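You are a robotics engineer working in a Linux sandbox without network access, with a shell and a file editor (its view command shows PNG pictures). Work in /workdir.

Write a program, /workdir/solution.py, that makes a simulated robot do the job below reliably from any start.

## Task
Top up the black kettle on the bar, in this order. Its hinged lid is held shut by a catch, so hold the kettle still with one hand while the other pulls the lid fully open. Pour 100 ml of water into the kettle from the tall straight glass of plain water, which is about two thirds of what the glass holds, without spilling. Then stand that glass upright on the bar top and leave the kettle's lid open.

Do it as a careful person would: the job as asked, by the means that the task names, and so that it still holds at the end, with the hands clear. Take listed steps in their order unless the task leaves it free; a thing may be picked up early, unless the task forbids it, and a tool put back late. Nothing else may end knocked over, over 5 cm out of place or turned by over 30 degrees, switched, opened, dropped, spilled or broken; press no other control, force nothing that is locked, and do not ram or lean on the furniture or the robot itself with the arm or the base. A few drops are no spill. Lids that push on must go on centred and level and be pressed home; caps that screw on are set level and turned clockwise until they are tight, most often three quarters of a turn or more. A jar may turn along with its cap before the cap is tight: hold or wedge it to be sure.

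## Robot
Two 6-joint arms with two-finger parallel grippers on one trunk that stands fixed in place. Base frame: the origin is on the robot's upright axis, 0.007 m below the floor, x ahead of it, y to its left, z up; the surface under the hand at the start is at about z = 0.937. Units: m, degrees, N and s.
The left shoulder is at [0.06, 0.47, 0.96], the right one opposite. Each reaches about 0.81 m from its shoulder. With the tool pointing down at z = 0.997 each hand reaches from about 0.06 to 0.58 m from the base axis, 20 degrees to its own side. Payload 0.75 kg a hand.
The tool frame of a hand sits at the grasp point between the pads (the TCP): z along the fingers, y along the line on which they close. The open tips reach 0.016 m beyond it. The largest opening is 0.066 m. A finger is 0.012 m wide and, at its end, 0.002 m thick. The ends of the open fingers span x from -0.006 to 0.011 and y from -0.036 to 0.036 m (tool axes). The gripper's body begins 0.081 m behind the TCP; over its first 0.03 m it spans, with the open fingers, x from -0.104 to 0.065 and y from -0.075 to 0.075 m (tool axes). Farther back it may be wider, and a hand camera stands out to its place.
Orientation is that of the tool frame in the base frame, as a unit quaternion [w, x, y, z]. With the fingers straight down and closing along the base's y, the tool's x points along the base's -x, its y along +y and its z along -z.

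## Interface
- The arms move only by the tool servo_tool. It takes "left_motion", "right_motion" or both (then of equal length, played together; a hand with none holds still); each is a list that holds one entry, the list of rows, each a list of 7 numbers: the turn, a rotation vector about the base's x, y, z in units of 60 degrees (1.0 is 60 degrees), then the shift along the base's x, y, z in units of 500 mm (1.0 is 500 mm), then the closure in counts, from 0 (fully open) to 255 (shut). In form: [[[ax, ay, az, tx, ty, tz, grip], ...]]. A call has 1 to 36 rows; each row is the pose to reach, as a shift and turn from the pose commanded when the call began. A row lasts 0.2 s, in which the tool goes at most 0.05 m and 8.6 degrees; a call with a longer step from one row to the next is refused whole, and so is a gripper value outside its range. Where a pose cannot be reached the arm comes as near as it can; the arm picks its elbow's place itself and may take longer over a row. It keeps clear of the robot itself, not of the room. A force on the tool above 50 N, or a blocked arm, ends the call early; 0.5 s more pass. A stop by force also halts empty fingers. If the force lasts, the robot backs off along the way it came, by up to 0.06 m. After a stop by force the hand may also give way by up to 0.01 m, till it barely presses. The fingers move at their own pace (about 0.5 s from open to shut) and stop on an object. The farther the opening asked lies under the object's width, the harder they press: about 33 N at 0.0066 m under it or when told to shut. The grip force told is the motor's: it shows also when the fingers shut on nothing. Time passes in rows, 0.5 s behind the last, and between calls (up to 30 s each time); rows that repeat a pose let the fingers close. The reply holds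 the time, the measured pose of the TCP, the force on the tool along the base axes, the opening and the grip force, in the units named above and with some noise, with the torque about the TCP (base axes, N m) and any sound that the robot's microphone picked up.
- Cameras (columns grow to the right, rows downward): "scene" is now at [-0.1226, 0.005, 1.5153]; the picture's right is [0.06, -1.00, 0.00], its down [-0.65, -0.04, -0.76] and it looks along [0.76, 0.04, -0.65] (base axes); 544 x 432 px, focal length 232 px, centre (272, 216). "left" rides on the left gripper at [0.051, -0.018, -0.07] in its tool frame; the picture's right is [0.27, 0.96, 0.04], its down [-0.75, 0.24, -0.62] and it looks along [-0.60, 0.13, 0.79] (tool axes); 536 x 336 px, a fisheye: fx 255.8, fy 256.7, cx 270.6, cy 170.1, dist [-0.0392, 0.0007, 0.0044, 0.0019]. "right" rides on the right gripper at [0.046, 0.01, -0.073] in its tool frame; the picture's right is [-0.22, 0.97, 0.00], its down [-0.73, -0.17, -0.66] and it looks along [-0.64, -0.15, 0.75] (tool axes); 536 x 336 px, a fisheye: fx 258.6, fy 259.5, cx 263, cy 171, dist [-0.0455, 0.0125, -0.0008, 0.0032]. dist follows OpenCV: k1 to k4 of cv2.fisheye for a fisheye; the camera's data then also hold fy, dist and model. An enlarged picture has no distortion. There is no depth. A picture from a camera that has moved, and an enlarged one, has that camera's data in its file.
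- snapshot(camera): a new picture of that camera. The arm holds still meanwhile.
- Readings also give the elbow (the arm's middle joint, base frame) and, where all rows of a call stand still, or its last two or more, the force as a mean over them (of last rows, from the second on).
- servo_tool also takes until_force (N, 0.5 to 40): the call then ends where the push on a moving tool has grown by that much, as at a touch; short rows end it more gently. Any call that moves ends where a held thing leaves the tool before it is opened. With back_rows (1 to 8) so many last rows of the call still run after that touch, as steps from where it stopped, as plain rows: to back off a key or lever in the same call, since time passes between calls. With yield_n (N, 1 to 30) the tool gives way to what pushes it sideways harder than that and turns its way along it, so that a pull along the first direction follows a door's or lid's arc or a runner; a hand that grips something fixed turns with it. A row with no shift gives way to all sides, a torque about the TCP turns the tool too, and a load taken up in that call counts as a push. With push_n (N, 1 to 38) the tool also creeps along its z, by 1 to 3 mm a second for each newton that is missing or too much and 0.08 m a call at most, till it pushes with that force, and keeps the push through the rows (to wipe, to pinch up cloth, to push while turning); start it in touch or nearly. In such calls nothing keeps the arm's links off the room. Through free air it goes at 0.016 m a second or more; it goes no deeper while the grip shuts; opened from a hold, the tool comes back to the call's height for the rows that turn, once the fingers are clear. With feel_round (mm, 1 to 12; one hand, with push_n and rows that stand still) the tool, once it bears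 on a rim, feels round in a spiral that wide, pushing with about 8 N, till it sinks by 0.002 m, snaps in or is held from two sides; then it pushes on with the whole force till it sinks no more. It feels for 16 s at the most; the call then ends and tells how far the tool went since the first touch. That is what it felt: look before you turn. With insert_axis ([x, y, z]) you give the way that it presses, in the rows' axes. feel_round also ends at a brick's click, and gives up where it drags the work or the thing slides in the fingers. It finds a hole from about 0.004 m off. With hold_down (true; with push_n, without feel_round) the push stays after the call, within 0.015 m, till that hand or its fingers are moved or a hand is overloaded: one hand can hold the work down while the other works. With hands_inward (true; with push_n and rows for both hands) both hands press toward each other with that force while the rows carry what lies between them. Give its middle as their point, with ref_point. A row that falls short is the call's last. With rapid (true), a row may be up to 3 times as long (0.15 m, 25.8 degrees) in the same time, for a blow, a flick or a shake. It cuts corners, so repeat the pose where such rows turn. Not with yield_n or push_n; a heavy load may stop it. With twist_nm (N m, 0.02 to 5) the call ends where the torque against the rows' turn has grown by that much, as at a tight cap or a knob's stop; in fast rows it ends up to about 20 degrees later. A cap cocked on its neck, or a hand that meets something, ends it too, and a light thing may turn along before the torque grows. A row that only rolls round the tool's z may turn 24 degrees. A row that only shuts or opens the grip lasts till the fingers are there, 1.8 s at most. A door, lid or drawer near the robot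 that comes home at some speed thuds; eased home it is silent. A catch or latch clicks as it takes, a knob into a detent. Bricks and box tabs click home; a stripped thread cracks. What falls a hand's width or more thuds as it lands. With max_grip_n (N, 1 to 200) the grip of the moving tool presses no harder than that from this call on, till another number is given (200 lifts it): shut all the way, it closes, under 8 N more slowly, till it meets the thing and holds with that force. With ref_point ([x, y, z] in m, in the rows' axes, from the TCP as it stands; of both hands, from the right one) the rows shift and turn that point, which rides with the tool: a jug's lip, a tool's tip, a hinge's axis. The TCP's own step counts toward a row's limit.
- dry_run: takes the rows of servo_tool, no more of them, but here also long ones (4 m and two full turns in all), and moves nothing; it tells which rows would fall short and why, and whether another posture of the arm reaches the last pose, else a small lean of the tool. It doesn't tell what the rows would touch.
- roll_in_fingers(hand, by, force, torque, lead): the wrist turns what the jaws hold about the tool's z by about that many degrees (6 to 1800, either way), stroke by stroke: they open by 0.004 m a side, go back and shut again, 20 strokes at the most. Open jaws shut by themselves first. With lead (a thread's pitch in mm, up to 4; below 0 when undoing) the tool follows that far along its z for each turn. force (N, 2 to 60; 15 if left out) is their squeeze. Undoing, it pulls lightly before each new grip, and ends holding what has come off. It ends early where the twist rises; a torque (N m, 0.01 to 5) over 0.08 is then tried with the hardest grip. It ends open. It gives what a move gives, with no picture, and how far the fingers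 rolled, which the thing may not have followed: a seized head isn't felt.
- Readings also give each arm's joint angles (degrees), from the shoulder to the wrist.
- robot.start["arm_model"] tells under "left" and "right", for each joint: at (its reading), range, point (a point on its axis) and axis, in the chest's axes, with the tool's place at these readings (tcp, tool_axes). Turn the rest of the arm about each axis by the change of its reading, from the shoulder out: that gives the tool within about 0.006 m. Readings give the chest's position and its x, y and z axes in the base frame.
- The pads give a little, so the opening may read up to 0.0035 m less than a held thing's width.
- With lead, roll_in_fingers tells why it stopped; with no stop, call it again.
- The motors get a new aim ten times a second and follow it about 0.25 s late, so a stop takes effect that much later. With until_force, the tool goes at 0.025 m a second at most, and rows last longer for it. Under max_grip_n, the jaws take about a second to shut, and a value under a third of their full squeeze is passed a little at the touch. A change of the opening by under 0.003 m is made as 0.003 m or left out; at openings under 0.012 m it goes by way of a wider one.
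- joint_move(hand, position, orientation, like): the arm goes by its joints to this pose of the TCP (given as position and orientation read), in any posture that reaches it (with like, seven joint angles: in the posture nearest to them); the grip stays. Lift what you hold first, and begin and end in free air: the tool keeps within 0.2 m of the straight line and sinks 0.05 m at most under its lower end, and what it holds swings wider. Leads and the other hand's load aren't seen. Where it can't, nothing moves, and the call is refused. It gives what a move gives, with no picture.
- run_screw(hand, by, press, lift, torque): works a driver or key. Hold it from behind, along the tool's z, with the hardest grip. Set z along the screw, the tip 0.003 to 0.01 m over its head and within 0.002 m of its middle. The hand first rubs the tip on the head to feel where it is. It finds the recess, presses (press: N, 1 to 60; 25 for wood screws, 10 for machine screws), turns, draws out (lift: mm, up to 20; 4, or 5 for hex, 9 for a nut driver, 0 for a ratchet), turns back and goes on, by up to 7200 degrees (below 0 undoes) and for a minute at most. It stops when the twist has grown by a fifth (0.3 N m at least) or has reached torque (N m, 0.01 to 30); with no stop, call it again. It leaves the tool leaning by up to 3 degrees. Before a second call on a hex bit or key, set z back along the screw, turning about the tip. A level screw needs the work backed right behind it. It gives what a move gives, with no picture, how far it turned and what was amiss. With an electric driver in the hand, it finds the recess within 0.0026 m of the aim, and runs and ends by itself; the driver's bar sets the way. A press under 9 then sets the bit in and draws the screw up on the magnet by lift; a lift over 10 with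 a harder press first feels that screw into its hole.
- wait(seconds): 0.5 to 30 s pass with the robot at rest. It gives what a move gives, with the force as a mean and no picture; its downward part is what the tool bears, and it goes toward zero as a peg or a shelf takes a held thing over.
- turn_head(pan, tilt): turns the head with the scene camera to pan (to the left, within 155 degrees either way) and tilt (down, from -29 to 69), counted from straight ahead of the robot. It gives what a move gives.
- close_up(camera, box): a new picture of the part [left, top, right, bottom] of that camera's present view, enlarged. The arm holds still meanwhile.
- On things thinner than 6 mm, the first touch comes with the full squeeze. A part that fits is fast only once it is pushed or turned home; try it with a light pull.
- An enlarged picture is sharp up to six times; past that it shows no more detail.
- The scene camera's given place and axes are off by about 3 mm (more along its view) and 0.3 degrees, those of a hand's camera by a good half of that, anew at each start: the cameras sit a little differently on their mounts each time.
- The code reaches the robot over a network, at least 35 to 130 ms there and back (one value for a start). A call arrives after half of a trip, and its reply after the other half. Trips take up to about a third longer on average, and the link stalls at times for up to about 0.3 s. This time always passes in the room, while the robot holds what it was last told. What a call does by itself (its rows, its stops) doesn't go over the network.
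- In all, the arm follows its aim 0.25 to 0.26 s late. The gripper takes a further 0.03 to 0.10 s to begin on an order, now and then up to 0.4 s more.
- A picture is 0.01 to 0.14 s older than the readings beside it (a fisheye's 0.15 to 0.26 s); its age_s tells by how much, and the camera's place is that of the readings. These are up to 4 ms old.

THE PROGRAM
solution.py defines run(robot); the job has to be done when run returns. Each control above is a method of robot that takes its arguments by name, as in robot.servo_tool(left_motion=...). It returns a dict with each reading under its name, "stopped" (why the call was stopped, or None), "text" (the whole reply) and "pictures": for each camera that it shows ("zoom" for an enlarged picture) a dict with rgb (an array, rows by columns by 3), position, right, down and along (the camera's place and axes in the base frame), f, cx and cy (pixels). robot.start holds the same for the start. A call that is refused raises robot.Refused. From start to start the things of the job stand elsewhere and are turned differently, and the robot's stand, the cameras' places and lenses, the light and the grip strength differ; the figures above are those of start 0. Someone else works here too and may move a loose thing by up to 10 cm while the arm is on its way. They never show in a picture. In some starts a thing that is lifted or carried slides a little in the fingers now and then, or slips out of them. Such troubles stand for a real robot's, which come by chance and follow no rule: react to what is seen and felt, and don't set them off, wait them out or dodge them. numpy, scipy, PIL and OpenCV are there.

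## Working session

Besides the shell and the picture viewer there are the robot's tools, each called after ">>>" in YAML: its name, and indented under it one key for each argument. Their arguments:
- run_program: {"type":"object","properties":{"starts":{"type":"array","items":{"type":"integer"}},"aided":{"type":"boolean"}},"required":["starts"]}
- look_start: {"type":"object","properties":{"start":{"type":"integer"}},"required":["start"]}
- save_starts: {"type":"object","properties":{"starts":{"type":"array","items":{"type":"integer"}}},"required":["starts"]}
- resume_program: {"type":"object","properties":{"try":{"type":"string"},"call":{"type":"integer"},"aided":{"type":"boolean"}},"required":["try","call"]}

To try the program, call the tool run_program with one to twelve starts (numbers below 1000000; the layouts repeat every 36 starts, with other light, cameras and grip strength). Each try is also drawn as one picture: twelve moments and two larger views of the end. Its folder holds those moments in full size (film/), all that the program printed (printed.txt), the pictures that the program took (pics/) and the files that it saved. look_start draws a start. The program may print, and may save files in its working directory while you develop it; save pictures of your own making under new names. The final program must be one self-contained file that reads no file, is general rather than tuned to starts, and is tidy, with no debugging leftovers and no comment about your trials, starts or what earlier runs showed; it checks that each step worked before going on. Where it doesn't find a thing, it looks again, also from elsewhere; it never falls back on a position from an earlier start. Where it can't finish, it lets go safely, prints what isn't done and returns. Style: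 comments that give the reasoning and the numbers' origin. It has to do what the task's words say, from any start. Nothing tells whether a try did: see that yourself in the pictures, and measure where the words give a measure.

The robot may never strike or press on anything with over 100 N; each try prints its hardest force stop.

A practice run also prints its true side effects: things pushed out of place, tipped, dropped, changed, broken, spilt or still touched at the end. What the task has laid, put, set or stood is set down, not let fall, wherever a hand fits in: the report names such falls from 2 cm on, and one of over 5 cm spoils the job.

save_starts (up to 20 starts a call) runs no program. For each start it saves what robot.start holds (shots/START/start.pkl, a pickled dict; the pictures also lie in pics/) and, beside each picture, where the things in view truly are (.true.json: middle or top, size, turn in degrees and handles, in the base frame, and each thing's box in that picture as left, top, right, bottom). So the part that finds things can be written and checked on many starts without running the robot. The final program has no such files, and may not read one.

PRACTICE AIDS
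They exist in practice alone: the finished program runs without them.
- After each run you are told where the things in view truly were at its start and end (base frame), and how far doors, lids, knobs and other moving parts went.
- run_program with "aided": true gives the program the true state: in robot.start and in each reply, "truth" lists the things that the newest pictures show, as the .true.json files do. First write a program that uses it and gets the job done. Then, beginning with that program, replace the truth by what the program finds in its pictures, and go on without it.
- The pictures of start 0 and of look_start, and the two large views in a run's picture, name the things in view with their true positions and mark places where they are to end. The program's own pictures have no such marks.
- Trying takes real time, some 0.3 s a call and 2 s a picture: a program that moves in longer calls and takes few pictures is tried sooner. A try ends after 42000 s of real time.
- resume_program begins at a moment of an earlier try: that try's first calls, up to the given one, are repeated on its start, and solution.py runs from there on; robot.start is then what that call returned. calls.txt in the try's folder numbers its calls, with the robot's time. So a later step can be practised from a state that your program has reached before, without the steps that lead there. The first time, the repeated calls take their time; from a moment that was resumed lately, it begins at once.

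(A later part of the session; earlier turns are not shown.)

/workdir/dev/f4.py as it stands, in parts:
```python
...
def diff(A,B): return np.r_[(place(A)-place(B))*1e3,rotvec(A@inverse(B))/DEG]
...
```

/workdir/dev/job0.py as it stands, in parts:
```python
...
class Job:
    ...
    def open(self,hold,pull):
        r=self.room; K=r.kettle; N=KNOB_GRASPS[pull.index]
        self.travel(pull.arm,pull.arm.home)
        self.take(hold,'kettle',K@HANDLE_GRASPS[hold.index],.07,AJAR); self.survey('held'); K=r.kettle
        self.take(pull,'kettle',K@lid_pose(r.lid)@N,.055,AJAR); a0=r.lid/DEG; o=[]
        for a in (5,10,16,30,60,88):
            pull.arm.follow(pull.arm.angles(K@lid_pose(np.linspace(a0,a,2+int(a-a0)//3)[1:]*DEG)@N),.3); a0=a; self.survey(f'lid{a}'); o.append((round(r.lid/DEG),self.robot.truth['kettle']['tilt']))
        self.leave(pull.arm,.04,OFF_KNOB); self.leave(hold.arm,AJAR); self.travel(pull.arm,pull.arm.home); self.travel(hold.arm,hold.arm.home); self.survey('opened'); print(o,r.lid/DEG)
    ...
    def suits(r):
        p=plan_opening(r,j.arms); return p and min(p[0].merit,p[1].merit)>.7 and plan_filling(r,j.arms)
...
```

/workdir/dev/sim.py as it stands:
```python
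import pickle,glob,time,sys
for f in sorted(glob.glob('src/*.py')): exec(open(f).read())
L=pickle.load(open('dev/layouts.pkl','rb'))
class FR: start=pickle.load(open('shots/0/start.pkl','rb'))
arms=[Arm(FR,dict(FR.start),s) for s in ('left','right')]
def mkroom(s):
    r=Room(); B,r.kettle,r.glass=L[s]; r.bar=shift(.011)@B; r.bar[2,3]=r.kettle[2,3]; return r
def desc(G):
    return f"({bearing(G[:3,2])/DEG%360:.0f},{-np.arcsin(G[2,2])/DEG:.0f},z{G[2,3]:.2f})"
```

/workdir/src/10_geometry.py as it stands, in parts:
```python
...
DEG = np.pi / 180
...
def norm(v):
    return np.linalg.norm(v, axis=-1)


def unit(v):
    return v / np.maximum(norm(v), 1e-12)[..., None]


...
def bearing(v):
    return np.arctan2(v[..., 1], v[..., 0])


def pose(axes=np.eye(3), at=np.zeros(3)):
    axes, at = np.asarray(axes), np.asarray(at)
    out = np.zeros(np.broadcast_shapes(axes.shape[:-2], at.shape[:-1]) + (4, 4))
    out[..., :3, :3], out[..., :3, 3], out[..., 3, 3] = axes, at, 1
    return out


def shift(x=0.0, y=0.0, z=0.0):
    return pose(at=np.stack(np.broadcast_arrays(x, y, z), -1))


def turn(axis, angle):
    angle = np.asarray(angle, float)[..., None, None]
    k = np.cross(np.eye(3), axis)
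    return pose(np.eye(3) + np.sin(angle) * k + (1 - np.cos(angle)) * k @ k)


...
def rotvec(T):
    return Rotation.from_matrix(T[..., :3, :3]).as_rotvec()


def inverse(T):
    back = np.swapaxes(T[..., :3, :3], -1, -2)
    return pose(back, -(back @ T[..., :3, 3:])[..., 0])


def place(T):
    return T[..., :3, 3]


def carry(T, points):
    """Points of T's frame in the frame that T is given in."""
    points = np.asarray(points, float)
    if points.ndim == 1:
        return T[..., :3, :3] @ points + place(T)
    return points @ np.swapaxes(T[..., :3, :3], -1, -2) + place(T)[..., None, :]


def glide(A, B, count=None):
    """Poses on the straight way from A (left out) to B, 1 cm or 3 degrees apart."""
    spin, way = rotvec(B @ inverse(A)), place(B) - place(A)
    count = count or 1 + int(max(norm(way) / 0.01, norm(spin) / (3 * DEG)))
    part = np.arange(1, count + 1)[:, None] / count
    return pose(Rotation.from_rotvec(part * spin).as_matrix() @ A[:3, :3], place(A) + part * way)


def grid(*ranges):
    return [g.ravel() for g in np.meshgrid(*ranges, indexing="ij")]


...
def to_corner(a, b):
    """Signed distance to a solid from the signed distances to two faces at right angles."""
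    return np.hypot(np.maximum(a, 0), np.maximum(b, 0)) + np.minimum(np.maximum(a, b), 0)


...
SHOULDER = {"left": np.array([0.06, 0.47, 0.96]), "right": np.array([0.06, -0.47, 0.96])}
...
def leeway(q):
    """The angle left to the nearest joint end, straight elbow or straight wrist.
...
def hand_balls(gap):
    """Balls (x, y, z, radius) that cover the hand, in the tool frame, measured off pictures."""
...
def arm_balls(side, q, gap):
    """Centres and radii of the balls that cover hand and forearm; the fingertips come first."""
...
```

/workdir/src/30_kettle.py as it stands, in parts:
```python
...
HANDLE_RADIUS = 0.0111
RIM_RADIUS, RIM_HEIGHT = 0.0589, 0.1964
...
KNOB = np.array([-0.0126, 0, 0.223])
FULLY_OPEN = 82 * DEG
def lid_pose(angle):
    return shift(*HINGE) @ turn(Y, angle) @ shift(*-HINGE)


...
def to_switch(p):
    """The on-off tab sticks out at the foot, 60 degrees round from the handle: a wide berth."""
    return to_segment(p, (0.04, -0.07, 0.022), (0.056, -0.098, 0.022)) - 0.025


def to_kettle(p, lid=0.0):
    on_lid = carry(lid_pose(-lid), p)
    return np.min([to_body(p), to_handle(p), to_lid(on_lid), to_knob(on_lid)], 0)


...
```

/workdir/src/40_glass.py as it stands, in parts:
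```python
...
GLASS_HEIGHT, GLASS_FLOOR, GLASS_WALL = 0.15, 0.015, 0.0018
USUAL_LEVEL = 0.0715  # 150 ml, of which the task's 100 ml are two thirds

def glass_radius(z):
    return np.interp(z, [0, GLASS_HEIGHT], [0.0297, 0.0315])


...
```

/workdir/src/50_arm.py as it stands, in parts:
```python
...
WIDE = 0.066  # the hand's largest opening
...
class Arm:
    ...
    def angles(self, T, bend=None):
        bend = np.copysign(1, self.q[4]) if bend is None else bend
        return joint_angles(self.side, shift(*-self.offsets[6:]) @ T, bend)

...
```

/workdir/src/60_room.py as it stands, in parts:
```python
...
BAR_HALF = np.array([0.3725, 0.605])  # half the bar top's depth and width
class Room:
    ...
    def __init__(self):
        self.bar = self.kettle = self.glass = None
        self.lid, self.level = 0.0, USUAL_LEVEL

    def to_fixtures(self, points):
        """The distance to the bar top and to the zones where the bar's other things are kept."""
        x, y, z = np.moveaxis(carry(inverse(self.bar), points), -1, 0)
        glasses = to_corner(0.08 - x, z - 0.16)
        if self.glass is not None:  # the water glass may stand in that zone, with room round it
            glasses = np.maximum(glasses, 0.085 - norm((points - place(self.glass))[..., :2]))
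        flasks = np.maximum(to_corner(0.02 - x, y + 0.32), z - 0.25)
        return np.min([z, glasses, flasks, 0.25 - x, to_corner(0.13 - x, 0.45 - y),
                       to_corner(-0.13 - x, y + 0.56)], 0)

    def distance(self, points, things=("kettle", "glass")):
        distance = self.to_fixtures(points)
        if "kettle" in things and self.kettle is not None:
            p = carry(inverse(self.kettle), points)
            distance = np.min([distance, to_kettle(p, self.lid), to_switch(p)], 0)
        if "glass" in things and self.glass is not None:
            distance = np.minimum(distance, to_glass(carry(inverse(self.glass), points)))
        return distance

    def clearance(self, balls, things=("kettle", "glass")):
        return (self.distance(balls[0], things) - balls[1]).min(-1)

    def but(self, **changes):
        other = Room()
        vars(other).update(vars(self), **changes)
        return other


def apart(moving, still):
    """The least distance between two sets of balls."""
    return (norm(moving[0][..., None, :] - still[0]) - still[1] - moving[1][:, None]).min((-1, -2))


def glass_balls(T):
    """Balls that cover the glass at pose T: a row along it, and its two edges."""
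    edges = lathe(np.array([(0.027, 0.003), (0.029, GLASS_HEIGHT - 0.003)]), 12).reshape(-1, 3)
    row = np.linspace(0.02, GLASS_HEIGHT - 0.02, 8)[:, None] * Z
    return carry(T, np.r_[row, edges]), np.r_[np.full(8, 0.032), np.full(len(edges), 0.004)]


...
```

```bash
cd /workdir && cat > src/70_plans.py <<'E'
# ---------------------------------------------------------------- grasps and plans
# The shoulders stand 0.94 m apart, so the kettle is near the end of one arm's reach and no
# single grasp suits every turn of it. Each step has a family of grasps with a cost each, and
# takes the best one that an arm can carry through.
STAND_OFF = 0.13  # from here the hand's camera sees the whole thing
AJAR = 0.046  # the opening for handle and knob: 12 mm to spare on either side
OVERPULL = FULLY_OPEN + 6 * DEG  # the soft arm trails by 2 to 4 degrees; 12 more tip the kettle
OFF_KNOB = shift(-0.02, 0, -0.03), shift(-0.03, 0, -0.08)  # backward, and away from the lid
LIFT = shift(z=0.05)
LEAST_TILT, MOST_TILT = 20 * DEG, 86 * DEG  # of the glass, beside the kettle
Way = namedtuple("Way", "merit arm bend index poses q")


def aimed(at, heading, pitch):
    """The tool at a point, fingers closing level; the pads' middle is 2 mm off the TCP."""
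    return pose(at=at) @ turn(Z, heading * DEG) @ turn(Y, (90 + pitch) * DEG) @ shift(-0.002)


def coming_in(grasps, near, dip=0.0):
    """Four poses for each grasp: for a first look, for a near look, half way in, and the grasp."""
    return grasps[:, None] @ shift([dip, 0, 0, 0], 0, [-STAND_OFF, -near, -near / 2, 0])


def fitting_kettle(entries, costs):
    """Those grasps at which the open hand stays 4 mm off the kettle and 12 mm over the bar."""
    balls = hand_balls(AJAR)
    p = carry(entries, balls[:, :3])
    spare = (np.min([to_kettle(p), to_switch(p), p[..., 2] - 0.008], 0) - balls[:, 3]).min((1, 2))
    return entries[spare > 0.004], (costs + 50 * np.maximum(0, 0.009 - spare))[spare > 0.004]


def handle_grasps():
    """Best is the upright bar, from behind and deep in the fingers, where they are wide. The
    top bar, taken from the side, is a poorer hold, but nearer when the handle points away."""
    height, heading, pitch, depth = grid([0.095, 0.125], np.arange(80, 281, 10),
                                         [0, 12, 24, 36], [0.004, 0.02])
    upright = aimed(np.c_[0.132 - 0.064 * height, 0 * height, height], heading, pitch) @ shift(z=depth)
    costs = 0.25 * ((heading - 180) / 90) ** 2 + np.abs(pitch - 12) / 150 + 0.25 * (depth < 0.01)
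    heading, pitch, flip = grid(np.r_[80:131:10, 230:281:10], [0, 12, 24, 36], [1, -1])
    along = aimed(np.zeros(3), heading, pitch)[:, :3, 2]
    closing = unit(np.cross(X, along)) * flip[:, None]
    top = pose(np.stack([np.cross(closing, along), closing, along], -1), (0.091, 0, 0.18))
    return fitting_kettle(coming_in(np.r_[upright, top @ shift(-0.002)], 0.07),
                          np.r_[costs, np.full(len(top), 0.9)])


def knob_grasps():
    """From the side, so that the hand can roll over with the lid. The hand's camera looks
    upward, so the first look is taken from 5 cm lower, where it sees the kettle's body."""
    heading, pitch = grid(np.arange(0, 360, 10), [16, 22, 30, 40, 55])
    return fitting_kettle(coming_in(aimed(KNOB, heading, pitch) @ shift(z=-0.002), 0.055, 0.05),
                          np.abs(pitch - 22) / 100)


HANDLE_GRASPS, KNOB_GRASPS = handle_grasps(), knob_grasps()


def ways(arms, frame, poses, costs):
    """The rows of tool poses, given in a frame, that an arm can go through; the best first."""
    found = []
    for arm in arms:
        for bend in (1, -1):
            q = arm.angles(frame @ poses, bend)
            spare = leeway(q).min(1)
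            merit = np.minimum(spare / (16 * DEG), 1) - costs
            smooth = np.abs(np.diff(q, axis=1)).max((1, 2)) < 50 * DEG
            found += [Way(merit[i], arm, bend, i, poses[i], q[i])
                      for i in np.flatnonzero(smooth & (spare > 6 * DEG))]
    return sorted(found, key=lambda way: -way.merit)


def kettle_ways(room, arms, poses, costs, count=1):
    """The best ways through poses in the kettle's frame that keep clear of all else."""
    clear = (way for way in ways(arms, room.kettle, poses, costs)
             if room.clearance(arm_balls(way.arm.side, way.q, WIDE), ["glass"]).min() > 0.012)
    return list(islice(clear, count))


def plan_opening(room, arms, merit):
    """The ways of the hand that holds the handle and of the one that swings the knob over."""
    entries, costs = KNOB_GRASPS
    swing = lid_pose(np.linspace(0, OVERPULL, 7)[1:]) @ entries[:, -1:]
    knobs = np.concatenate([entries, swing, swing[:, -1:] @ OFF_KNOB], 1)
    pairs = []
    for holder, opener in (arms, arms[::-1]):
        pulls = [way for way in kettle_ways(room, [opener], knobs, costs, 20) if way.merit > merit]
        holds = kettle_ways(room, [holder], *HANDLE_GRASPS, 30) if pulls else []
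        pairs += [(hold, pull) for hold in holds for pull in pulls if hold.merit > merit]
    for hold, pull in sorted(pairs, key=lambda pair: -pair[0].merit - pair[1].merit):
        holding = arm_balls(hold.arm.side, hold.q[-1], 2 * HANDLE_RADIUS)
        if apart(arm_balls(pull.arm.side, pull.q, AJAR), holding).min() > 0.02:
            return hold, pull
    return None


def plan_pick(room, arm, load):
    """The way to take the glass so that it sits at `load` in the tool, or to set it down."""
    headings = np.arange(-180, 180, 5)
    entries = coming_in(turn(Z, headings * DEG) @ inverse(load), 0.08)
    poses, balls = np.concatenate([entries, LIFT @ entries[:, -1:]], 1), hand_balls(WIDE)
    spare = room.clearance((carry(room.glass @ poses, balls[:, :3]), balls[:, 3]), ["kettle"]).min(1)
    costs = np.abs(headings) / 500 + 10 * np.maximum(0, 0.03 - spare)
    for way in ways([arm], room.glass, poses[spare > 0.012], costs[spare > 0.012]):
        if room.clearance(arm_balls(arm.side, way.q, WIDE), ["kettle"]).min() > 0.012:
            return way
    return None


def tipped(heading, spin, gap, tilt):
    """The pouring glass in the kettle's frame. It swings round the near rim, `gap` away from it,
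    with its lip 55 mm farther on: at the tilts that pour, just short of the kettle's middle."""
    return (turn(Z, heading) @ shift(-RIM_RADIUS, 0, RIM_HEIGHT) @ turn(Y, tilt)
            @ shift(-gap - glass_radius(GLASS_HEIGHT), 0, 0.055 - GLASS_HEIGHT) @ turn(Z, spin))


def plan_pour(room, arm, load):
    """The way of tipping a glass that sits at `load` in the tool, with tipped()'s numbers."""
    heading, across, gap = grid(np.arange(0, 360, 10) * DEG, np.r_[-80:-39:10, 40:81:10] * DEG,
                                [0.022, 0.032, 0.042])
    styles = np.c_[heading, across - bearing(load[2, :3]), gap]
    glass = tipped(*styles.T[..., None], np.linspace(LEAST_TILT, MOST_TILT, 5))
    for way in ways([arm], room.kettle, glass @ inverse(load), 15 * gap):
        both = arm_balls(arm.side, way.q, 0.056), glass_balls(room.kettle @ glass[way.index])
        if all(room.clearance(balls, ["kettle"]).min() > 0.014 for balls in both):
            return way, styles[way.index]
    return None


def plan_filling(room, arms):
    """A way to take the glass such that it can also be poured: half way up, and deep in the
    fingers, where they are wide and the glass cannot swing."""
    for pitch in (18, 26, 12, 36):
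        load = inverse(aimed(GLASS_HEIGHT / 2 * Z, 0, pitch) @ shift(z=0.022))
        for arm in arms:
            pick = plan_pick(room, arm, load)
            if pick and plan_pour(room, arm, load):
                return pick
    return None


def slide_path(room, goal):
    """Poses of the kettle from where it stands to the goal. Pushed sideways at its handle, it
    turns about a point 4 cm beyond its axis, so that is the point which goes straight."""
    A, B = room.kettle @ shift(-0.04), goal @ shift(-0.04)
    count = 1 + int(max(norm(place(B) - place(A)) / 0.04, norm(rotvec(B @ inverse(A))) / (14 * DEG)))
    return np.r_[[A], glide(A, B, count)] @ shift(0.04)


def has_room(room, kettles):
    """Whether kettles at these poses stand well on the bar and clear of the other things."""
    def spare(poses):
        spots = carry(poses, [(0, 0, 0.145), (0.12, 0, 0.145), (0.05, -0.09, 0.145)])
        edge = BAR_HALF - np.abs(carry(inverse(room.bar), place(poses))[..., :2]) - 0.08
        return np.concatenate([room.distance(spots, ["glass"]) - [0.08, 0.02, 0.025], edge], -1)
    return np.all(spare(kettles) > np.minimum(0.035, spare(room.kettle) - 0.008), -1)


def leading_ways(room, arms, grasps, path):
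    """The best way, if any, to grasp the kettle, lead it along a path and let go of it."""
    moves, (entries, costs) = inverse(room.kettle) @ path, grasps
    poses = np.concatenate([entries, moves[1:] @ entries[:, -1:], moves[-1] @ entries[:, 2:0:-1]], 1)
    return kettle_ways(room, arms, poses, costs)


def plan_slide(room, arms, goal):
    """The way of the hand that slides the kettle toward the goal, as far as one hold goes."""
    path = slide_path(room, goal)
    for count in range(len(path), 1, -1):
        for way in leading_ways(room, arms, HANDLE_GRASPS, path[:count]):
            return way
    return None


def plan_spin(room, arms):
    """The way to turn the shut kettle on the spot by its knob, till its handle is in reach."""
    for angle in np.array([45, -45, 60, -60, 80, -80]) * DEG:
        path = room.kettle @ turn(Z, np.linspace(0, angle, 7))
        holds = kettle_ways(room.but(kettle=path[-1]), arms, *HANDLE_GRASPS)
        if holds and holds[0].merit > 0.4 and has_room(room, path).all():
            path[1:, 2, 3] -= 0.003  # bearing down a little keeps the lid in its catch
            for way in leading_ways(room, arms, KNOB_GRASPS, path):
                return way
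    return None


def plan_stage(room, arms, suits):
    """The nearest pose for the kettle at which suits(room) holds, if there is one."""
    ahead, aside, angle = grid(np.arange(-0.48, 0.49, 0.04), np.arange(-0.48, 0.49, 0.04),
                               np.arange(-135, 136, 15) * DEG)
    goals = room.kettle @ shift(ahead - 0.04, aside) @ turn(Z, angle) @ shift(0.04)
    skid = np.abs(aside * np.cos(angle / 2) - ahead * np.sin(angle / 2))
    costs = np.hypot(ahead, aside) + skid + 0.1 * np.abs(angle)
    reach = np.max([norm((place(goals) - at)[:, :2]) for at in SHOULDER.values()], 0)
    likely = np.flatnonzero((reach < 0.76) & has_room(room, goals))
    for goal in goals[likely[np.argsort(costs[likely])]]:
        if (has_room(room, slide_path(room, goal)).all() and suits(room.but(kettle=goal))
                and plan_slide(room, arms, goal)):
            return goal
    return None


E
cat > dev/p2.py <<'E'
exec(open('dev/sim.py').read())
f=lambda D:f"({D[0,3]*100:.0f},{D[1,3]*100:.0f},{bearing(D[:3,0])/DEG:.0f})"
def lead(r,way,o,tag):
    D=way.poses[-3]@inverse(way.poses[3]); D[2,3]=0; r.kettle=r.kettle@D; o.append(f"{tag}{way.arm.side[0]}{f(D)}{way.merit:.1f}")
def play(r):
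    o=[]; home=r.kettle
    for i in range(12):
        if r.lid==0:
            if plan_opening(r,arms,.5): r.lid=FULLY_OPEN; o.append('OPEN')
            elif not kettle_ways(r,arms,*HANDLE_GRASPS):
                w=plan_spin(r,arms)
                if not w: return o+['FAIL spin']
                lead(r,w,o,'spin')
            else:
                g=plan_stage(r,arms,lambda r:plan_opening(r,arms,.7))
                if g is None: return o+['FAIL stage']
                lead(r,plan_slide(r,arms,g),o,'')
        elif 'POUR' not in o:
            w=plan_filling(r,arms)
            if w: o+=['POUR',w.arm.side[0]+desc(w.poses[3])+f'{w.merit:.1f},{plan_pour(r,w.arm,inverse(w.poses[3]))[0].merit:.1f}']
            else:
                g=home if plan_filling(r.but(kettle=home),arms) else plan_stage(r,arms,lambda r:plan_filling(r,arms))
                if g is None: return o+['FAIL fill']
                w=plan_slide(r,arms,g)
                if not w: return o+['FAIL slide']
                lead(r,w,o,'')
        elif np.abs(r.kettle-home).max()>.01:
            w=plan_slide(r,arms,home)
            if not w: return o+['FAIL home',f(inverse(home)@r.kettle)]
            lead(r,w,o,'h' if has_room(r,slide_path(r,home)).all() else 'TIGHT')
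        else: return o
    return o+['FAIL long']
if __name__=='__main__':
  for s in L:
    r=mkroom(s); t=time.time(); print(s,*play(r),f'{time.time()-t:.0f}s',flush=True)
E
timeout 560 python dev/p2.py
```

```text
0 OPEN l(-1,2,30)1.0 POUR l(260,18,z0.07)0.7,0.4 hr(-1,-2,-30)1.0 6s
1 l(-1,2,30)0.1 OPEN l(2,1,-53)-0.1 l(1,0,-11)-0.1 l(-0,7,-15)-0.1 POUR l(305,12,z0.07)0.8,0.3 hl(3,-8,37)0.1 hl(-1,-3,12)0.1 23s
2 r(-2,14,-107)-0.3 r(-4,-1,-15)1.0 OPEN POUR l(315,12,z0.07)0.6,-0.1 hr(12,10,95)0.6 hr(1,-3,27)0.3 4s
3 OPEN r(-1,2,30)1.0 POUR l(5,18,z0.07)1.0,0.2 hr(-1,-2,-30)1.0 2s
4 l(-1,4,105)0.9 OPEN l(-4,-0,-105)0.4 POUR l(315,18,z0.07)0.9,0.5 3s
5 spinr(-0,0,-45)0.9 r(-0,2,27)-0.0 r(-1,2,-40)-0.1 r(-5,-4,-107)0.1 r(-0,-1,-15)1.0 OPEN r(-4,2,-124)-0.4 POUR r(35,18,z0.07)0.9,0.5 hl(-1,-1,-14)0.1 FAIL home (-0,4,42) 9s
6 r(0,1,13)0.1 r(1,7,-122)-0.4 r(-1,2,-30)1.0 OPEN r(-1,3,45)1.0 POUR l(355,12,z0.07)0.9,-0.1 TIGHTr(7,-4,93)0.6 5s
7 OPEN l(-4,-0,-0)1.0 POUR r(25,18,z0.07)0.6,0.5 hl(4,0,-0)1.0 1s
8 r(-4,-1,-15)1.0 OPEN POUR l(350,18,z0.07)0.9,-0.2 hr(4,2,15)1.0 0s
9 r(-5,-10,-30)1.0 OPEN r(-2,-9,60)1.0 POUR l(345,12,z0.07)0.3,0.2 hr(17,9,-30)1.0 13s
10 r(-9,1,-45)1.0 OPEN POUR l(5,18,z0.07)1.0,0.5 hr(7,6,45)1.0 1s
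11 r(-0,-1,-15)1.0 OPEN POUR l(0,12,z0.07)0.9,0.4 hr(-0,1,15)1.0 1s
12 r(-2,-3,-60)1.0 OPEN r(3,-5,45)1.0 POUR l(300,18,z0.07)0.8,-0.2 hr(3,10,15)1.0 3s
13 r(-3,-4,-75)1.0 OPEN r(-1,-2,30)1.0 POUR l(0,18,z0.07)1.0,0.1 hr(1,6,45)1.0 26s
14 OPEN r(1,11,135)0.2 POUR l(0,12,z0.07)0.9,0.0 hr(-6,7,-121)-0.5 hl(-1,-2,-14)0.9 32s
15 OPEN l(3,-10,-79)0.9 l(-1,-2,-34)0.5 l(-0,-1,-7)0.1 POUR l(355,18,z0.07)0.9,0.0 hl(-5,-2,80)0.1 hl(-4,3,40)1.0 41s
16 r(-1,4,-105)0.3 OPEN POUR l(315,18,z0.07)0.5,-0.1 hr(4,2,105)0.2 2s
17 r(-5,-4,-105)-0.1 OPEN POUR l(0,18,z0.07)1.0,0.4 hr(-5,4,105)-0.1 1s
18 r(-4,-4,-90)0.7 OPEN r(-7,-8,75)1.0 POUR l(5,12,z0.07)0.9,-0.2 hr(12,0,15)1.0 13s
19 r(-0,-1,-15)1.0 OPEN POUR l(0,18,z0.07)1.0,0.5 hr(-0,1,15)1.0 0s
20 l(-3,-0,75)0.6 OPEN l(-3,-4,-79)0.5 l(-0,-1,-20)0.0 POUR l(0,12,z0.07)0.9,-0.2 hl(-2,5,24)-0.4 27s
21 r(-0,-1,-15)1.0 OPEN POUR l(0,18,z0.07)1.0,0.5 hr(-0,1,15)1.0 0s
22 r(36,9,15)0.9 OPEN POUR r(30,18,z0.07)0.5,0.5 hr(-37,1,-15)0.9 0s
23 OPEN r(3,3,45)1.0 POUR l(355,12,z0.07)0.9,-0.2 hr(-4,0,-45)1.0 7s
24 OPEN l(3,-2,-30)1.0 POUR r(80,12,z0.07)0.7,-0.1 TIGHTl(-4,0,30)1.0 4s
25 r(-0,-1,-15)1.0 OPEN r(2,-1,60)1.0 POUR l(0,12,z0.07)0.9,-0.2 hr(0,3,-45)1.0 11s
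26 r(-3,-4,-75)0.9 OPEN POUR l(15,18,z0.07)0.9,0.5 hr(-3,4,75)0.9 1s
27 r(-2,-3,-60)1.0 OPEN POUR l(0,18,z0.07)1.0,0.4 hr(-2,3,60)1.0 1s
28 r(-5,1,-45)1.0 OPEN POUR l(5,18,z0.07)1.0,0.4 hr(4,3,45)1.0 1s
29 OPEN l(-0,-5,-54)0.9 l(1,-3,-50)0.1 l(-0,3,-15)0.1 POUR l(0,18,z0.07)1.0,0.2 hl(-4,-2,79)-0.4 hl(-4,2,40)0.9 67s
30 l(-4,4,90)0.1 OPEN l(-4,-4,-90)-0.5 POUR l(0,12,z0.07)0.9,0.1 2s
31 r(-1,2,30)0.7 OPEN POUR l(0,18,z0.07)1.0,0.5 hr(-1,-2,-30)0.7 0s
32 r(-2,-4,-107)0.5 r(-0,-1,-15)1.0 OPEN r(-3,2,95)0.9 POUR l(0,18,z0.07)1.0,0.5 hr(-1,1,27)0.6 3s
33 r(-3,4,75)0.8 OPEN POUR l(350,18,z0.07)0.9,0.5 TIGHTr(-3,-4,-75)0.8 1s
34 l(-1,-1,45)1.0 OPEN l(0,-7,-77)0.3 l(-0,-1,-7)0.2 l(-4,-0,-0)0.2 POUR l(0,12,z0.07)0.9,-0.2 hl(-3,3,40)0.6 31s
35 r(-0,-1,-15)1.0 OPEN POUR l(0,18,z0.07)1.0,-0.3 hr(-0,1,15)1.0 0s
```

```bash
cd /workdir && python - <<'E'
p='/workdir/src/70_plans.py'; s=open(p).read()
a=s.index('def plan_pour')
s=s[:a]+'''def pour_styles(load):
    """The ways of tipping a glass that sits at `load` in the tool, such that hand and glass
    miss the open kettle: their tool poses, their costs and their numbers for tipped()."""
    heading, across, gap = grid(np.arange(0, 360, 10) * DEG, np.r_[-80:-39:10, 40:81:10] * DEG,
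                                [0.022, 0.032, 0.042])
    styles, hand = np.c_[heading, across - bearing(load[2, :3]), gap], hand_balls(GLASS_GAP)
    poses = tipped(*styles.T[..., None], np.linspace(LEAST_TILT, MOST_TILT, 5)) @ inverse(load)
    spare = np.min([(to_kettle(carry(poses, centres), FULLY_OPEN) - radii).min((1, 2))
                    for centres, radii in ((hand[:, :3], hand[:, 3]), glass_balls(load))], 0)
    costs = 8 * (gap - gap.min()) + 50 * np.maximum(0, 0.02 - spare)
    return poses[spare > 0.01], costs[spare > 0.01], styles[spare > 0.01]


# The glass is taken half way up, and deep in the fingers, where they are wide and it cannot swing.
LOADS = inverse(aimed(GLASS_HEIGHT / 2 * Z, 0, np.array([18, 26, 12, 36])) @ shift(z=0.022))
POURS = [pour_styles(load)[:2] for load in LOADS]


def plan_filling(room, arms, merit):
    """A way to take the glass such that it can also be poured."""
    for load, pours in zip(LOADS, POURS):
        for arm in arms:
            pick = kettle_ways(room, [arm], *pours, merit) and plan_pick(room, arm, load)
            if pick:
                return pick
    return None


def slide_path(room, goal):
    """Poses of the kettle from where it stands to the goal. Pushed sideways at its handle, it
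    turns about a point 4 cm beyond its axis, so that is the point which goes straight."""
    A, B = room.kettle @ shift(-0.04), goal @ shift(-0.04)
    count = 1 + int(max(norm(place(B) - place(A)) / 0.04, norm(rotvec(B @ inverse(A))) / (14 * DEG)))
    return np.r_[[A], glide(A, B, count)] @ shift(0.04)


def has_room(room, kettles):
    """Whether kettles at these poses stand 3.5 cm from the bar's edge and the other things, or
    about as far as the kettle does now or did at home."""
    def spare(poses):
        spots = carry(poses, [(0, 0, 0.145), (0.12, 0, 0.145), (0.05, -0.09, 0.145)])
        edge = BAR_HALF - np.abs(carry(inverse(room.bar), place(poses))[..., :2]) - 0.08
        return np.concatenate([room.distance(spots, ["glass"]) - [0.08, 0.02, 0.025], edge], -1)
    known = spare(np.array([room.kettle, room.kettle_home])).min(0)
    return np.all(spare(kettles) > np.minimum(0.035, known - 0.008), -1)


def leading_ways(room, arms, grasps, path):
    """The best way, if any, to grasp the kettle, lead it along a path and let go of it."""
    moves, (entries, costs) = inverse(room.kettle) @ path, grasps
    poses = np.concatenate([entries, moves[1:] @ entries[:, -1:], moves[-1] @ entries[:, 2:0:-1]], 1)
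    return kettle_ways(room, arms, poses, costs)


def plan_slides(room, arms, goal, holds=3):
    """The ways, one for each new hold on the handle, that slide the kettle to the goal."""
    path = slide_path(room, goal)
    options = [(way.merit + 1.2 * count / len(path), count, way) for count in range(2, len(path) + 1)
               for way in leading_ways(room, arms, HANDLE_GRASPS, path[:count])]
    if not options or not holds:
        return None
    _, count, way = max(options)
    if count == len(path):
        return [way]
    rest = plan_slides(room.but(kettle=path[count - 1]), arms, goal, holds - 1)
    return rest and [way] + rest


def plan_spin(room, arms):
    """The way to turn the shut kettle on the spot by its knob, till its handle is in reach."""
    for angle in np.array([45, -45, 60, -60, 80, -80]) * DEG:
        path = room.kettle @ turn(Z, np.linspace(0, angle, 7))
        if kettle_ways(room.but(kettle=path[-1]), arms, *HANDLE_GRASPS, 0.4) and has_room(room, path).all():
            path[1:, 2, 3] -= 0.003  # bearing down a little keeps the lid in its catch
            for way in leading_ways(room, arms, KNOB_GRASPS, path):
                return way
    return None


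def plan_move(room, arms, goals, suits):
    """The first slide toward the first of the goals that suits and can be got to."""
    for goal in goals[has_room(room, goals)]:
        if suits(room.but(kettle=goal)) and has_room(room, slide_path(room, goal)).all():
            slides = plan_slides(room, arms, goal)
            if slides:
                return slides[0]
    return None


def stages(room):
    """Poses to work on the kettle at, within both arms' reach, the nearest first. None is half
    a turn or more from home, so that the way back is the way it came."""
    steps = np.arange(-0.48, 0.49, 0.04)
    ahead, aside, angle = grid(steps, steps, np.arange(-150, 151, 15) * DEG)
    goals = room.kettle @ shift(ahead - 0.04, aside) @ turn(Z, angle) @ shift(0.04)
    skid = np.abs(aside * np.cos(angle / 2) - ahead * np.sin(angle / 2))
    costs = np.hypot(ahead, aside) + skid + 0.1 * np.abs(angle)
    reach = np.max([norm((place(goals) - at)[:, :2]) for at in SHOULDER.values()], 0)
    turned = bearing((inverse(room.kettle_home) @ room.kettle)[:3, 0]) + angle
    likely = np.flatnonzero((reach < 0.76) & (np.abs(turned) < 170 * DEG))
    return goals[likely[np.argsort(costs[likely])]]


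def homes(room):
    """Poses that are clearly nearer to the kettle's home than it stands now, the nearest first."""
    steps = np.arange(-0.03, 0.031, 0.015)
    ahead, aside, angle = grid(steps, steps, np.arange(-21, 22, 7) * DEG)
    goals = room.kettle_home @ shift(ahead, aside) @ turn(Z, angle)
    goals = goals[room.astray(goals) < room.astray(room.kettle) - 0.15]
    return goals[np.argsort(room.astray(goals))]


'''
s=s.replace('''def ways(arms, frame, poses, costs):''','''def ways(arms, frame, poses, costs, least=-np.inf):''')
s=s.replace("for i in np.flatnonzero(smooth & (spare > 6 * DEG))]","for i in np.flatnonzero(smooth & (spare > 6 * DEG) & (merit > least))]")
s=s.replace("def kettle_ways(room, arms, poses, costs, count=1):","def kettle_ways(room, arms, poses, costs, least=-np.inf, count=1):").replace("ways(arms, room.kettle, poses, costs)\n","ways(arms, room.kettle, poses, costs, least)\n")
s=s.replace('''        pulls = [way for way in kettle_ways(room, [opener], knobs, costs, 20) if way.merit > merit]
        holds = kettle_ways(room, [holder], *HANDLE_GRASPS, 30) if pulls else []
        pairs += [(hold, pull) for hold in holds for pull in pulls if hold.merit > merit]''','''        pulls = kettle_ways(room, [opener], knobs, costs, merit, 20)
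        holds = pulls and kettle_ways(room, [holder], *HANDLE_GRASPS, merit, 30)
        pairs += [(hold, pull) for hold in holds for pull in pulls]''')
open(p,'w').write(s)
p='/workdir/src/60_room.py'; s=open(p).read()
s=s.replace("self.bar = self.kettle = self.glass = None","self.bar = self.kettle = self.kettle_home = self.glass = None")
s=s.replace('''        glasses = to_corner(0.08 - x, z - 0.16)
        if self.glass is not None:  # the water glass may stand in that zone, with room round it
            glasses = np.maximum(glasses, 0.085 - norm((points - place(self.glass))[..., :2]))
''','''        glasses = z - 0.16  # till it is found, the water glass may stand anywhere
        if self.glass is not None:  # the others stand at the back, and not close to it
            glasses = np.maximum(to_corner(0.08 - x, glasses),
                                 0.085 - norm((points - place(self.glass))[..., :2]))
''')
s=s.replace('''    def but(self''','''    def astray(self, kettles):
        """How far these poses are from the kettle's home; 1 is the task's 5 cm or 30 degrees."""
        change, spots = inverse(self.kettle_home) @ kettles, [(0, 0, 0), (0.031, 0, 0)]  # axis, middle
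        return np.maximum(norm(carry(change, spots) - spots).max(-1) / 0.05,
                          np.abs(bearing(change[..., :3, 0])) / (30 * DEG))

    def but(self''')
open(p,'w').write(s)
p='/workdir/src/40_glass.py'; s=open(p).read()
s=s.replace("USUAL_LEVEL =","GLASS_GAP = 0.055  # the fingertips' opening while it is held: they stand closer than their roots\nUSUAL_LEVEL =")
open(p,'w').write(s)
E
cat > dev/p2.py <<'E'
exec(open('dev/sim.py').read())
f=lambda D:f"({D[0,3]*100:.0f},{D[1,3]*100:.0f},{bearing(D[:3,0])/DEG:.0f})"
def lead(r,way,o,tag):
    D=way.poses[-3]@inverse(way.poses[3]); D[2,3]=0; r.kettle=r.kettle@D; o.append(f"{tag}{way.arm.side[0]}{f(D)}{way.merit:.1f}")
def play(r):
    o=[]; r.kettle_home=r.kettle
    for i in range(12):
        tag=''
        if r.lid==0:
            if plan_opening(r,arms,.5): r.lid=FULLY_OPEN; o.append('O'); continue
            elif not kettle_ways(r,arms,*HANDLE_GRASPS): w=plan_spin(r,arms); tag='spin'
            else: w=plan_move(r,arms,stages(r),lambda r:plan_opening(r,arms,.7))
        elif 'P' not in o:
            w=plan_filling(r,arms,.4)
            if w: o+=['P',w.arm.side[0]]; continue
            w=plan_move(r,arms,np.r_[homes(r)[:12],stages(r)],lambda r:plan_filling(r,arms,.65))
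        elif r.astray(r.kettle)>.6: w=plan_move(r,arms,homes(r),bool); tag='h'
        else: return o+[round(r.astray(r.kettle),1)]
        if not w: return o+['FAIL',r.astray(r.kettle)]
        lead(r,w,o,tag)
    return o+['FAIL long']
if __name__=='__main__':
  for s in L:
    r=mkroom(s); t=time.time(); print(s,*play(r),f'{time.time()-t:.0f}s',flush=True)
E
timeout 560 python dev/p2.py
```

```text
0 O l(-1,2,30)1.0 P l hr(-1,-2,-30)1.0 0.0 0s
1 l(-1,2,30)0.1 O r(12,3,122)0.8 FAIL 5.05 7s
2 r(-1,12,-93)0.2 r(-5,2,-30)1.0 O r(-0,-3,15)1.0 P l hr(13,6,81)0.8 hr(1,-2,14)0.7 0.5 7s
3 O r(-1,2,30)1.0 P l hr(-1,-2,-30)1.0 0.0 0s
4 l(-1,4,105)0.9 O l(-3,-1,-92)0.9 P l 0.4 2s
5 spinr(-0,0,-45)0.9 r(-7,2,-93)0.8 r(-5,-2,-30)1.0 O r(-4,4,92)0.9 P r hr(5,-4,37)0.8 hr(1,-2,12)0.3 hr(1,-2,12)-0.5 0.5 14s
6 r(1,-1,-109)0.7 r(-5,-2,-30)1.0 O r(-1,-1,45)1.0 P l hr(5,1,81)0.8 0.4 5s
7 O l(-4,-0,-0)1.0 P r hl(4,0,-0)1.0 0.0 0s
8 r(-4,-1,-15)1.0 O P l hr(4,2,15)1.0 0.0 0s
9 r(-5,-10,-30)1.0 O r(3,-9,45)1.0 P l hr(11,17,-15)1.0 0.0 3s
10 r(-9,1,-45)1.0 O P l hr(7,6,45)1.0 0.0 1s
11 r(-0,-1,-15)1.0 O P l 0.5 0s
12 r(-2,-3,-60)1.0 O FAIL 2.0000000000000004 1s
13 r(-3,-4,-75)1.0 O r(-1,-1,45)1.0 P l hr(2,5,30)1.0 0.0 1s
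14 O r(4,7,108)0.8 r(-1,-2,30)1.0 P l hr(1,3,-83)0.9 hl(-6,0,-55)0.9 0.0 8s
15 O l(2,-7,-80)0.9 l(-1,2,-30)0.8 P l hl(-3,-4,96)0.7 0.5 8s
16 r(-1,3,-92)0.7 r(-0,-1,-15)1.0 O P l hr(2,3,80)0.9 hr(-0,-0,27)0.8 0.0 2s
17 r(-3,-4,-79)0.6 r(-1,-2,-30)1.0 O P l hr(-3,4,82)0.7 hr(-0,2,27)0.6 0.0 1s
18 r(-3,-4,-77)0.9 O r(-6,-9,60)1.0 P l hr(12,4,17)1.0 0.0 2s
19 r(-0,-1,-15)1.0 O P l 0.5 0s
20 l(-3,-0,75)0.6 O l(2,-2,-55)0.9 l(0,0,-27)0.7 P l 0.3 2s
21 r(-0,-1,-15)1.0 O P l 0.5 0s
22 r(36,9,15)0.9 O P r hr(-37,1,-15)0.9 0.0 0s
23 O r(-1,-1,45)1.0 P l hr(2,-0,-45)1.0 0.0 1s
24 O l(3,-3,-45)1.0 P r hl(-4,0,45)1.0 0.0 0s
25 r(-0,-1,-15)1.0 O r(-1,4,80)0.9 r(-8,-0,-0)1.0 P l hr(5,-1,-65)1.0 0.0 2s
26 r(-3,-4,-75)0.9 O P l hr(-3,4,75)0.9 0.0 1s
27 r(-2,-3,-60)1.0 O P l hr(-2,3,60)1.0 0.0 1s
28 r(-5,1,-45)1.0 O P l hr(4,3,45)1.0 0.0 1s
29 O l(2,-5,-53)0.9 l(-1,-0,-38)0.6 l(-0,1,-10)0.6 l(-0,-1,-20)-0.0 r(-0,-1,-15)0.3 P l FAIL 4.52777777777779 89s
30 l(-4,4,90)0.1 O l(-1,-3,-42)0.8 l(-2,-3,-55)0.1 P l 0.2 2s
31 r(-1,2,30)0.7 O P l hr(-1,-2,-30)0.7 0.0 0s
32 r(-2,-4,-107)0.5 r(-0,-1,-15)1.0 O P l hr(-3,2,95)0.9 hr(-1,1,27)0.6 0.0 3s
33 r(-3,4,75)0.8 O P l hr(-3,-4,-75)0.8 0.0 1s
34 l(-1,-1,45)1.0 O l(5,-8,-75)0.7 P l hl(-8,-1,30)0.6 0.0 6s
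35 r(-0,-1,-15)1.0 O P l 0.5 0s
```

```bash
cd /workdir && cat > dev/p4.py <<'E'
exec(open('dev/sim.py').read())
def styles(load,acr,gaps):
    heading, across, gap = grid(np.arange(0, 360, 10) * DEG, np.r_[-acr,acr] * DEG, gaps)
    styles, hand = np.c_[heading, across - bearing(load[2, :3]), gap], hand_balls(GLASS_GAP)
    poses = tipped(*styles.T[..., None], np.linspace(LEAST_TILT, MOST_TILT, 5)) @ inverse(load)
    spare = np.min([(to_kettle(carry(poses, centres), FULLY_OPEN) - radii).min((1, 2)) for centres, radii in ((hand[:, :3], hand[:, 3]), glass_balls(load))], 0)
    costs = 8 * (gap - gap.min()) + 50 * np.maximum(0, 0.02 - spare)
    return poses[spare > 0.01], costs[spare > 0.01], np.c_[heading/DEG,across/DEG,gap*1e3,spare*1e3][spare > 0.01]
for name,acr,loads in (('now',np.arange(40,81,10),LOADS),('wide',np.arange(20,131,10),LOADS),('low',np.arange(20,131,10),inverse(aimed(.06 * Z, 0, np.array([18, 26, 36])) @ shift(z=0.022)))):
  F=[styles(l,acr,[.022,.032,.042]) for l in loads]; print(name)
  for rel in range(0,181,20):
    o=[]
    for d in (.45,.55,.62,.68,.72,.76):
        K=shift(.06+d,.47,.93)@turn(Z,rel*DEG)
        w=[(w.merit,i,f[2][w.index]) for i,f in enumerate(F) for w in ways(arms[:1],K,*f[:2])[:1]]
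        if w: m,i,st=max(w,key=lambda x:x[0]); o.append(f'{m:.1f}/{i}/{st[1]:.0f}/{st[2]:.0f}')
        else: o.append('-')
    print(rel,*o)
E
python dev/p4.py
```

```text
now
0 0.9/0/-50/32 0.9/0/-60/32 0.9/0/-60/32 0.6/0/-80/42 - -
20 0.9/0/-50/32 0.9/0/-50/32 0.9/0/-60/32 0.7/2/-80/42 - -
40 0.9/0/-50/32 0.9/0/-50/32 0.9/0/-60/32 0.7/0/-80/42 - -
60 0.9/0/-50/32 0.9/0/-50/32 0.8/0/-70/42 0.6/2/-80/42 - -
80 0.9/0/-50/32 0.8/0/-70/42 0.7/2/-70/42 0.3/2/-80/42 - -
100 0.8/0/-70/42 0.5/2/-80/42 0.1/2/-80/42 - - -
120 0.7/0/-80/42 - - - - -
140 0.2/2/-80/42 - - - - -
160 - - - - - -
180 - - - - - -
wide
0 0.9/0/-50/32 0.9/0/-60/32 0.9/0/-60/32 0.6/0/-80/42 -0.0/2/-90/42 -
20 0.9/0/-50/32 0.9/0/-50/32 0.9/0/-60/32 0.7/2/-80/42 0.0/2/90/42 -
40 0.9/0/-50/32 0.9/0/-50/32 0.9/0/-60/32 0.7/0/-80/42 - -
60 0.9/0/-50/32 0.9/0/-50/32 0.8/0/-70/42 0.6/2/-80/42 -0.2/2/-90/42 -
80 0.9/0/-50/32 0.8/0/-70/42 0.7/2/-70/42 0.3/2/-80/42 - -
100 0.8/0/-70/42 0.5/2/-80/42 0.1/2/-80/42 - - -
120 0.7/0/-80/42 - - - - -
140 0.5/2/-20/42 - - - - -
160 0.5/2/-20/42 - - - - -
180 - - - - - -
low
0 1.0/0/-20/22 1.0/2/-40/22 0.9/0/-70/32 0.8/0/-80/42 -0.0/0/90/32 -
20 1.0/0/-20/22 1.0/2/-40/22 0.9/0/-60/32 0.8/0/-80/42 -0.1/0/90/32 -
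40 1.0/0/-20/22 1.0/2/50/22 0.9/0/-60/32 0.6/0/-80/42 - -
60 0.9/0/-30/32 0.9/0/-40/32 0.9/0/-70/32 0.6/0/-80/42 - -
80 0.9/0/-40/32 0.8/0/-60/42 0.6/0/-70/42 0.3/0/-80/42 - -
100 0.8/0/-60/42 0.5/0/-80/42 -0.2/0/-80/42 - - -
120 0.6/0/-80/42 - - - - -
140 0.3/0/-80/42 - - - - -
160 - - - - - -
180 - - - - - -
```

```bash
cd /workdir && python - <<'E'
p='/workdir/src/70_plans.py'; s=open(p).read()
s=s.replace('''# The glass is taken half way up, and deep in the fingers, where they are wide and it cannot swing.
LOADS = inverse(aimed(GLASS_HEIGHT / 2 * Z, 0,''','''# The glass is taken near its centre of mass and deep in the fingers, where they are wide, so
# that it cannot swing. Lower down, the hand's camera would meet the bar.
LOADS = inverse(aimed(0.068 * Z, 0,''').replace("np.array([18, 26, 12, 36])","np.array([18, 26, 14, 36])")
s=s.replace("pick = kettle_ways(room, [arm], *pours, merit) and plan_pick(room, arm, load)\n            if pick:\n                return pick","if kettle_ways(room.but(carried=True), [arm], *pours, merit):\n                pick = plan_pick(room, arm, load)\n                if pick:\n                    return pick")
a=s.index('def plan_move'); b=s.index('def homes')
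s=s[:a]+'''def plan_move(room, arms, goals, suits):
    """The first slide toward the first goal that suits and has a free way there and home."""
    for goal in goals[has_room(room, goals)]:
        there = room.but(kettle=goal)
        if suits(there) and has_room(room, np.r_[slide_path(room, goal),
                                                 slide_path(there, room.kettle_home)]).all():
            slides = plan_slides(room, arms, goal)
            if slides:
                return slides[0]
    return None


def effort(start, goals):
    """The cost of sliding: the way (m), again what of it goes sideways, and 0.1 m a radian."""
    change = inverse(start @ PIVOT) @ goals @ PIVOT
    angle = bearing(change[:, :3, 0])
    return norm(place(change)) + np.abs(place(turn(Z, -angle / 2) @ change)[:, 1]) + 0.1 * np.abs(angle)


def stages(room):
    """Poses to work on the kettle at, within both arms' reach, the nearest first. None is half
    a turn or more from home, so that the way back is the way it came."""
    steps = np.arange(-0.48, 0.49, 0.04)
    ahead, aside, angle = grid(steps, steps, np.arange(-150, 151, 15) * DEG)
    goals = room.kettle @ PIVOT @ shift(ahead, aside) @ turn(Z, angle) @ inverse(PIVOT)
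    costs = effort(room.kettle, goals) + 0.8 * effort(room.kettle_home, goals)
    reach = np.max([norm((place(goals) - at)[:, :2]) for at in SHOULDER.values()], 0)
    turned = bearing((inverse(room.kettle_home) @ room.kettle)[:3, 0]) + angle
    likely = np.flatnonzero((reach < 0.76) & (np.abs(turned) < 170 * DEG))
    return goals[likely[np.argsort(costs[likely])]]


'''+s[b:]
s=s.replace('''    """Poses of the kettle from where it stands to the goal. Pushed sideways at its handle, it
    turns about a point 4 cm beyond its axis, so that is the point which goes straight."""
    A, B = room.kettle @ shift(-0.04), goal @ shift(-0.04)''','''    """Poses of the kettle from where it stands to the goal, its pivot going straight."""
    A, B = room.kettle @ PIVOT, goal @ PIVOT''').replace("glide(A, B, count)] @ shift(0.04)","glide(A, B, count)] @ inverse(PIVOT)")
s=s.replace("LIFT = ","PIVOT = shift(-0.04)  # pushed sideways at its handle, the kettle turns about this point\nLIFT = ")
open(p,'w').write(s)
p='/workdir/src/60_room.py'; s=open(p).read()
s=s.replace('if "glass" in things and self.glass is not None:','if "glass" in things and self.glass is not None and not self.carried:')
s=s.replace("        self.lid, self.level = 0.0, USUAL_LEVEL\n","        self.lid, self.level = 0.0, USUAL_LEVEL\n        self.carried = False  # while the glass is, self.glass tells where it stood\n")
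open(p,'w').write(s)
E
sed -i "s/np.r_\[homes(r)\[:12\],stages(r)\]/np.r_[homes(r)[:12],stages(r)]/; s/print(s,\*play(r),f'{time.time()-t:.0f}s',flush=True)/o=play(r); (len(o)>6 or 'FAIL' in o) and print(s,*o,f'{time.time()-t:.0f}s',flush=True)/" dev/p2.py; timeout 560 python dev/p2.py
```

```text
1 l(-1,2,30)0.1 O FAIL 0.9999999999999998 6s
2 r(-1,12,-93)0.2 r(-1,1,-45)1.0 O r(-1,-1,45)1.0 P l hr(11,1,67)0.8 hr(0,-2,13)0.7 0.4 8s
5 spinr(-0,0,-45)0.9 r(-7,2,-93)0.8 r(-5,-2,-30)1.0 O r(-3,4,80)0.9 r(-1,3,45)0.6 P r hr(2,-6,15)0.3 hr(0,-3,7)0.0 hr(-3,-1,7)0.0 0.5 18s
6 r(1,-1,-109)0.7 r(-5,-2,-30)1.0 O r(-1,-2,30)1.0 P l hr(5,3,95)0.8 0.5 6s
9 r(-5,-10,-30)1.0 O r(2,-9,60)1.0 P l hr(15,12,-30)1.0 0.0 3s
12 r(-2,-3,-60)1.0 O r(4,-4,90)1.0 P l hr(7,6,-30)1.0 0.0 1s
13 r(-3,-4,-75)1.0 O r(-3,4,79)1.0 r(-1,2,30)0.8 P r hr(-1,-2,-34)0.8 0.0 1s
14 O r(4,10,108)0.8 r(-1,2,30)1.0 P l hr(-1,2,-69)0.9 hl(-7,-0,-69)0.8 0.0 9s
15 O l(2,-9,-80)0.9 l(-1,1,-34)0.6 P l hl(-4,-2,76)0.6 hl(-4,2,38)1.0 0.0 12s
16 r(-1,3,-92)0.7 r(-0,-1,-15)1.0 O P l hr(2,3,80)0.9 hr(-0,-0,27)0.8 0.0 2s
17 r(-3,-4,-79)0.6 r(-1,-2,-30)1.0 O P l hr(-3,4,82)0.7 hr(-0,2,27)0.6 0.0 1s
18 r(-3,-4,-77)0.9 O r(-6,-9,60)1.0 P l hr(12,4,17)1.0 0.0 1s
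20 l(-3,-0,75)0.6 O l(0,-3,-53)0.9 l(1,-1,-11)0.7 l(-1,-2,-34)0.1 P l hl(-2,3,22)0.1 0.0 6s
25 r(-0,-1,-15)1.0 O r(2,-5,60)1.0 P l hr(4,5,-45)1.0 0.0 1s
29 O l(5,-6,-66)0.9 l(-0,-1,-12)0.7 l(-1,-2,-36)-0.0 P l hl(-2,-1,63)0.0 hl(-4,1,51)0.9 0.0 19s
30 l(-4,4,90)0.1 O l(-0,-3,-42)0.8 l(-1,-3,-55)0.1 P l 0.3 2s
32 r(-2,-4,-107)0.5 r(-0,-1,-15)1.0 O P l hr(-3,2,95)0.9 hr(-1,1,27)0.6 0.0 3s
34 l(-1,-1,45)1.0 O l(-0,-4,-79)0.7 l(-0,-1,-10)0.2 P l hl(-4,3,44)0.2 0.0 6s
```

```bash
cd /workdir && cat > dev/p5.py <<'E'
__name__='x'; exec(open('dev/p2.py').read())
r=mkroom(1); r.kettle_home=r.kettle; w=plan_move(r,arms,stages(r),lambda r:plan_opening(r,arms,.7)); lead(r,w,[],''); r.lid=FULLY_OPEN
g=stages(r); print(len(g),f(r.bar)); g=g[has_room(r,g)]; print(len(g),place(g).min(0),place(g).max(0))
for G in g:
    t=r.but(kettle=G); p=[(round(w.merit,2)) for P in POURS for w in kettle_ways(t.but(carried=True),arms[:1],*P,.6)]
    if p: print(f(G),p,[bool(plan_pick(t,arms[0],l)) for l in LOADS],has_room(r,slide_path(r,G)).all(),has_room(r,slide_path(t,r.kettle_home)).all(),bool(plan_slides(r,arms,G)))
E
python dev/p5.py | head -24
```

```text
3472 (71,-5,-4)
163 [ 0.44391536 -0.17534816  0.927     ] [0.61384722 0.01957395 0.927     ]
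(50,-4,12) [np.float64(0.67)] [True, True, True, True] False True False
(50,-5,-3) [np.float64(0.75), np.float64(0.84)] [True, True, True, True] False True False
(46,-5,12) [np.float64(0.61), np.float64(0.63)] [True, True, True, True] False True True
(50,-6,-18) [np.float64(0.63)] [True, True, True, True] False True False
(46,-6,-3) [np.float64(0.81), np.float64(0.85)] [True, True, True, True] False True False
(46,-7,-18) [np.float64(0.81), np.float64(0.88)] [True, True, True, True] False True False
(46,-8,-33) [np.float64(0.76), np.float64(0.81)] [True, True, True, True] True True False
(45,-9,-48) [np.float64(0.76), np.float64(0.77)] [True, True, True, True] True True False
(49,-2,-18) [np.float64(0.89), np.float64(0.76), np.float64(0.92)] [True, True, True, True] False True False
(46,-2,-3) [np.float64(0.92), np.float64(0.81), np.float64(0.92)] [True, True, True, True] False True False
(49,-3,-33) [np.float64(0.89), np.float64(0.67), np.float64(0.92)] [True, True, True, True] False True False
(45,-3,-18) [np.float64(0.92), np.float64(0.84), np.float64(0.92)] [True, True, True, True] False True False
(47,-4,-123) [np.float64(0.63)] [True, True, True, True] True True True
(48,-4,-48) [np.float64(0.84), np.float64(0.71), np.float64(0.84)] [True, True, True, True] False True False
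(46,0,-123) [np.float64(0.61), np.float64(0.8)] [True, True, True, True] True False True
(47,-0,-48) [np.float64(0.92), np.float64(0.92), np.float64(0.92), np.float64(0.81)] [True, True, True, True] False True False
```

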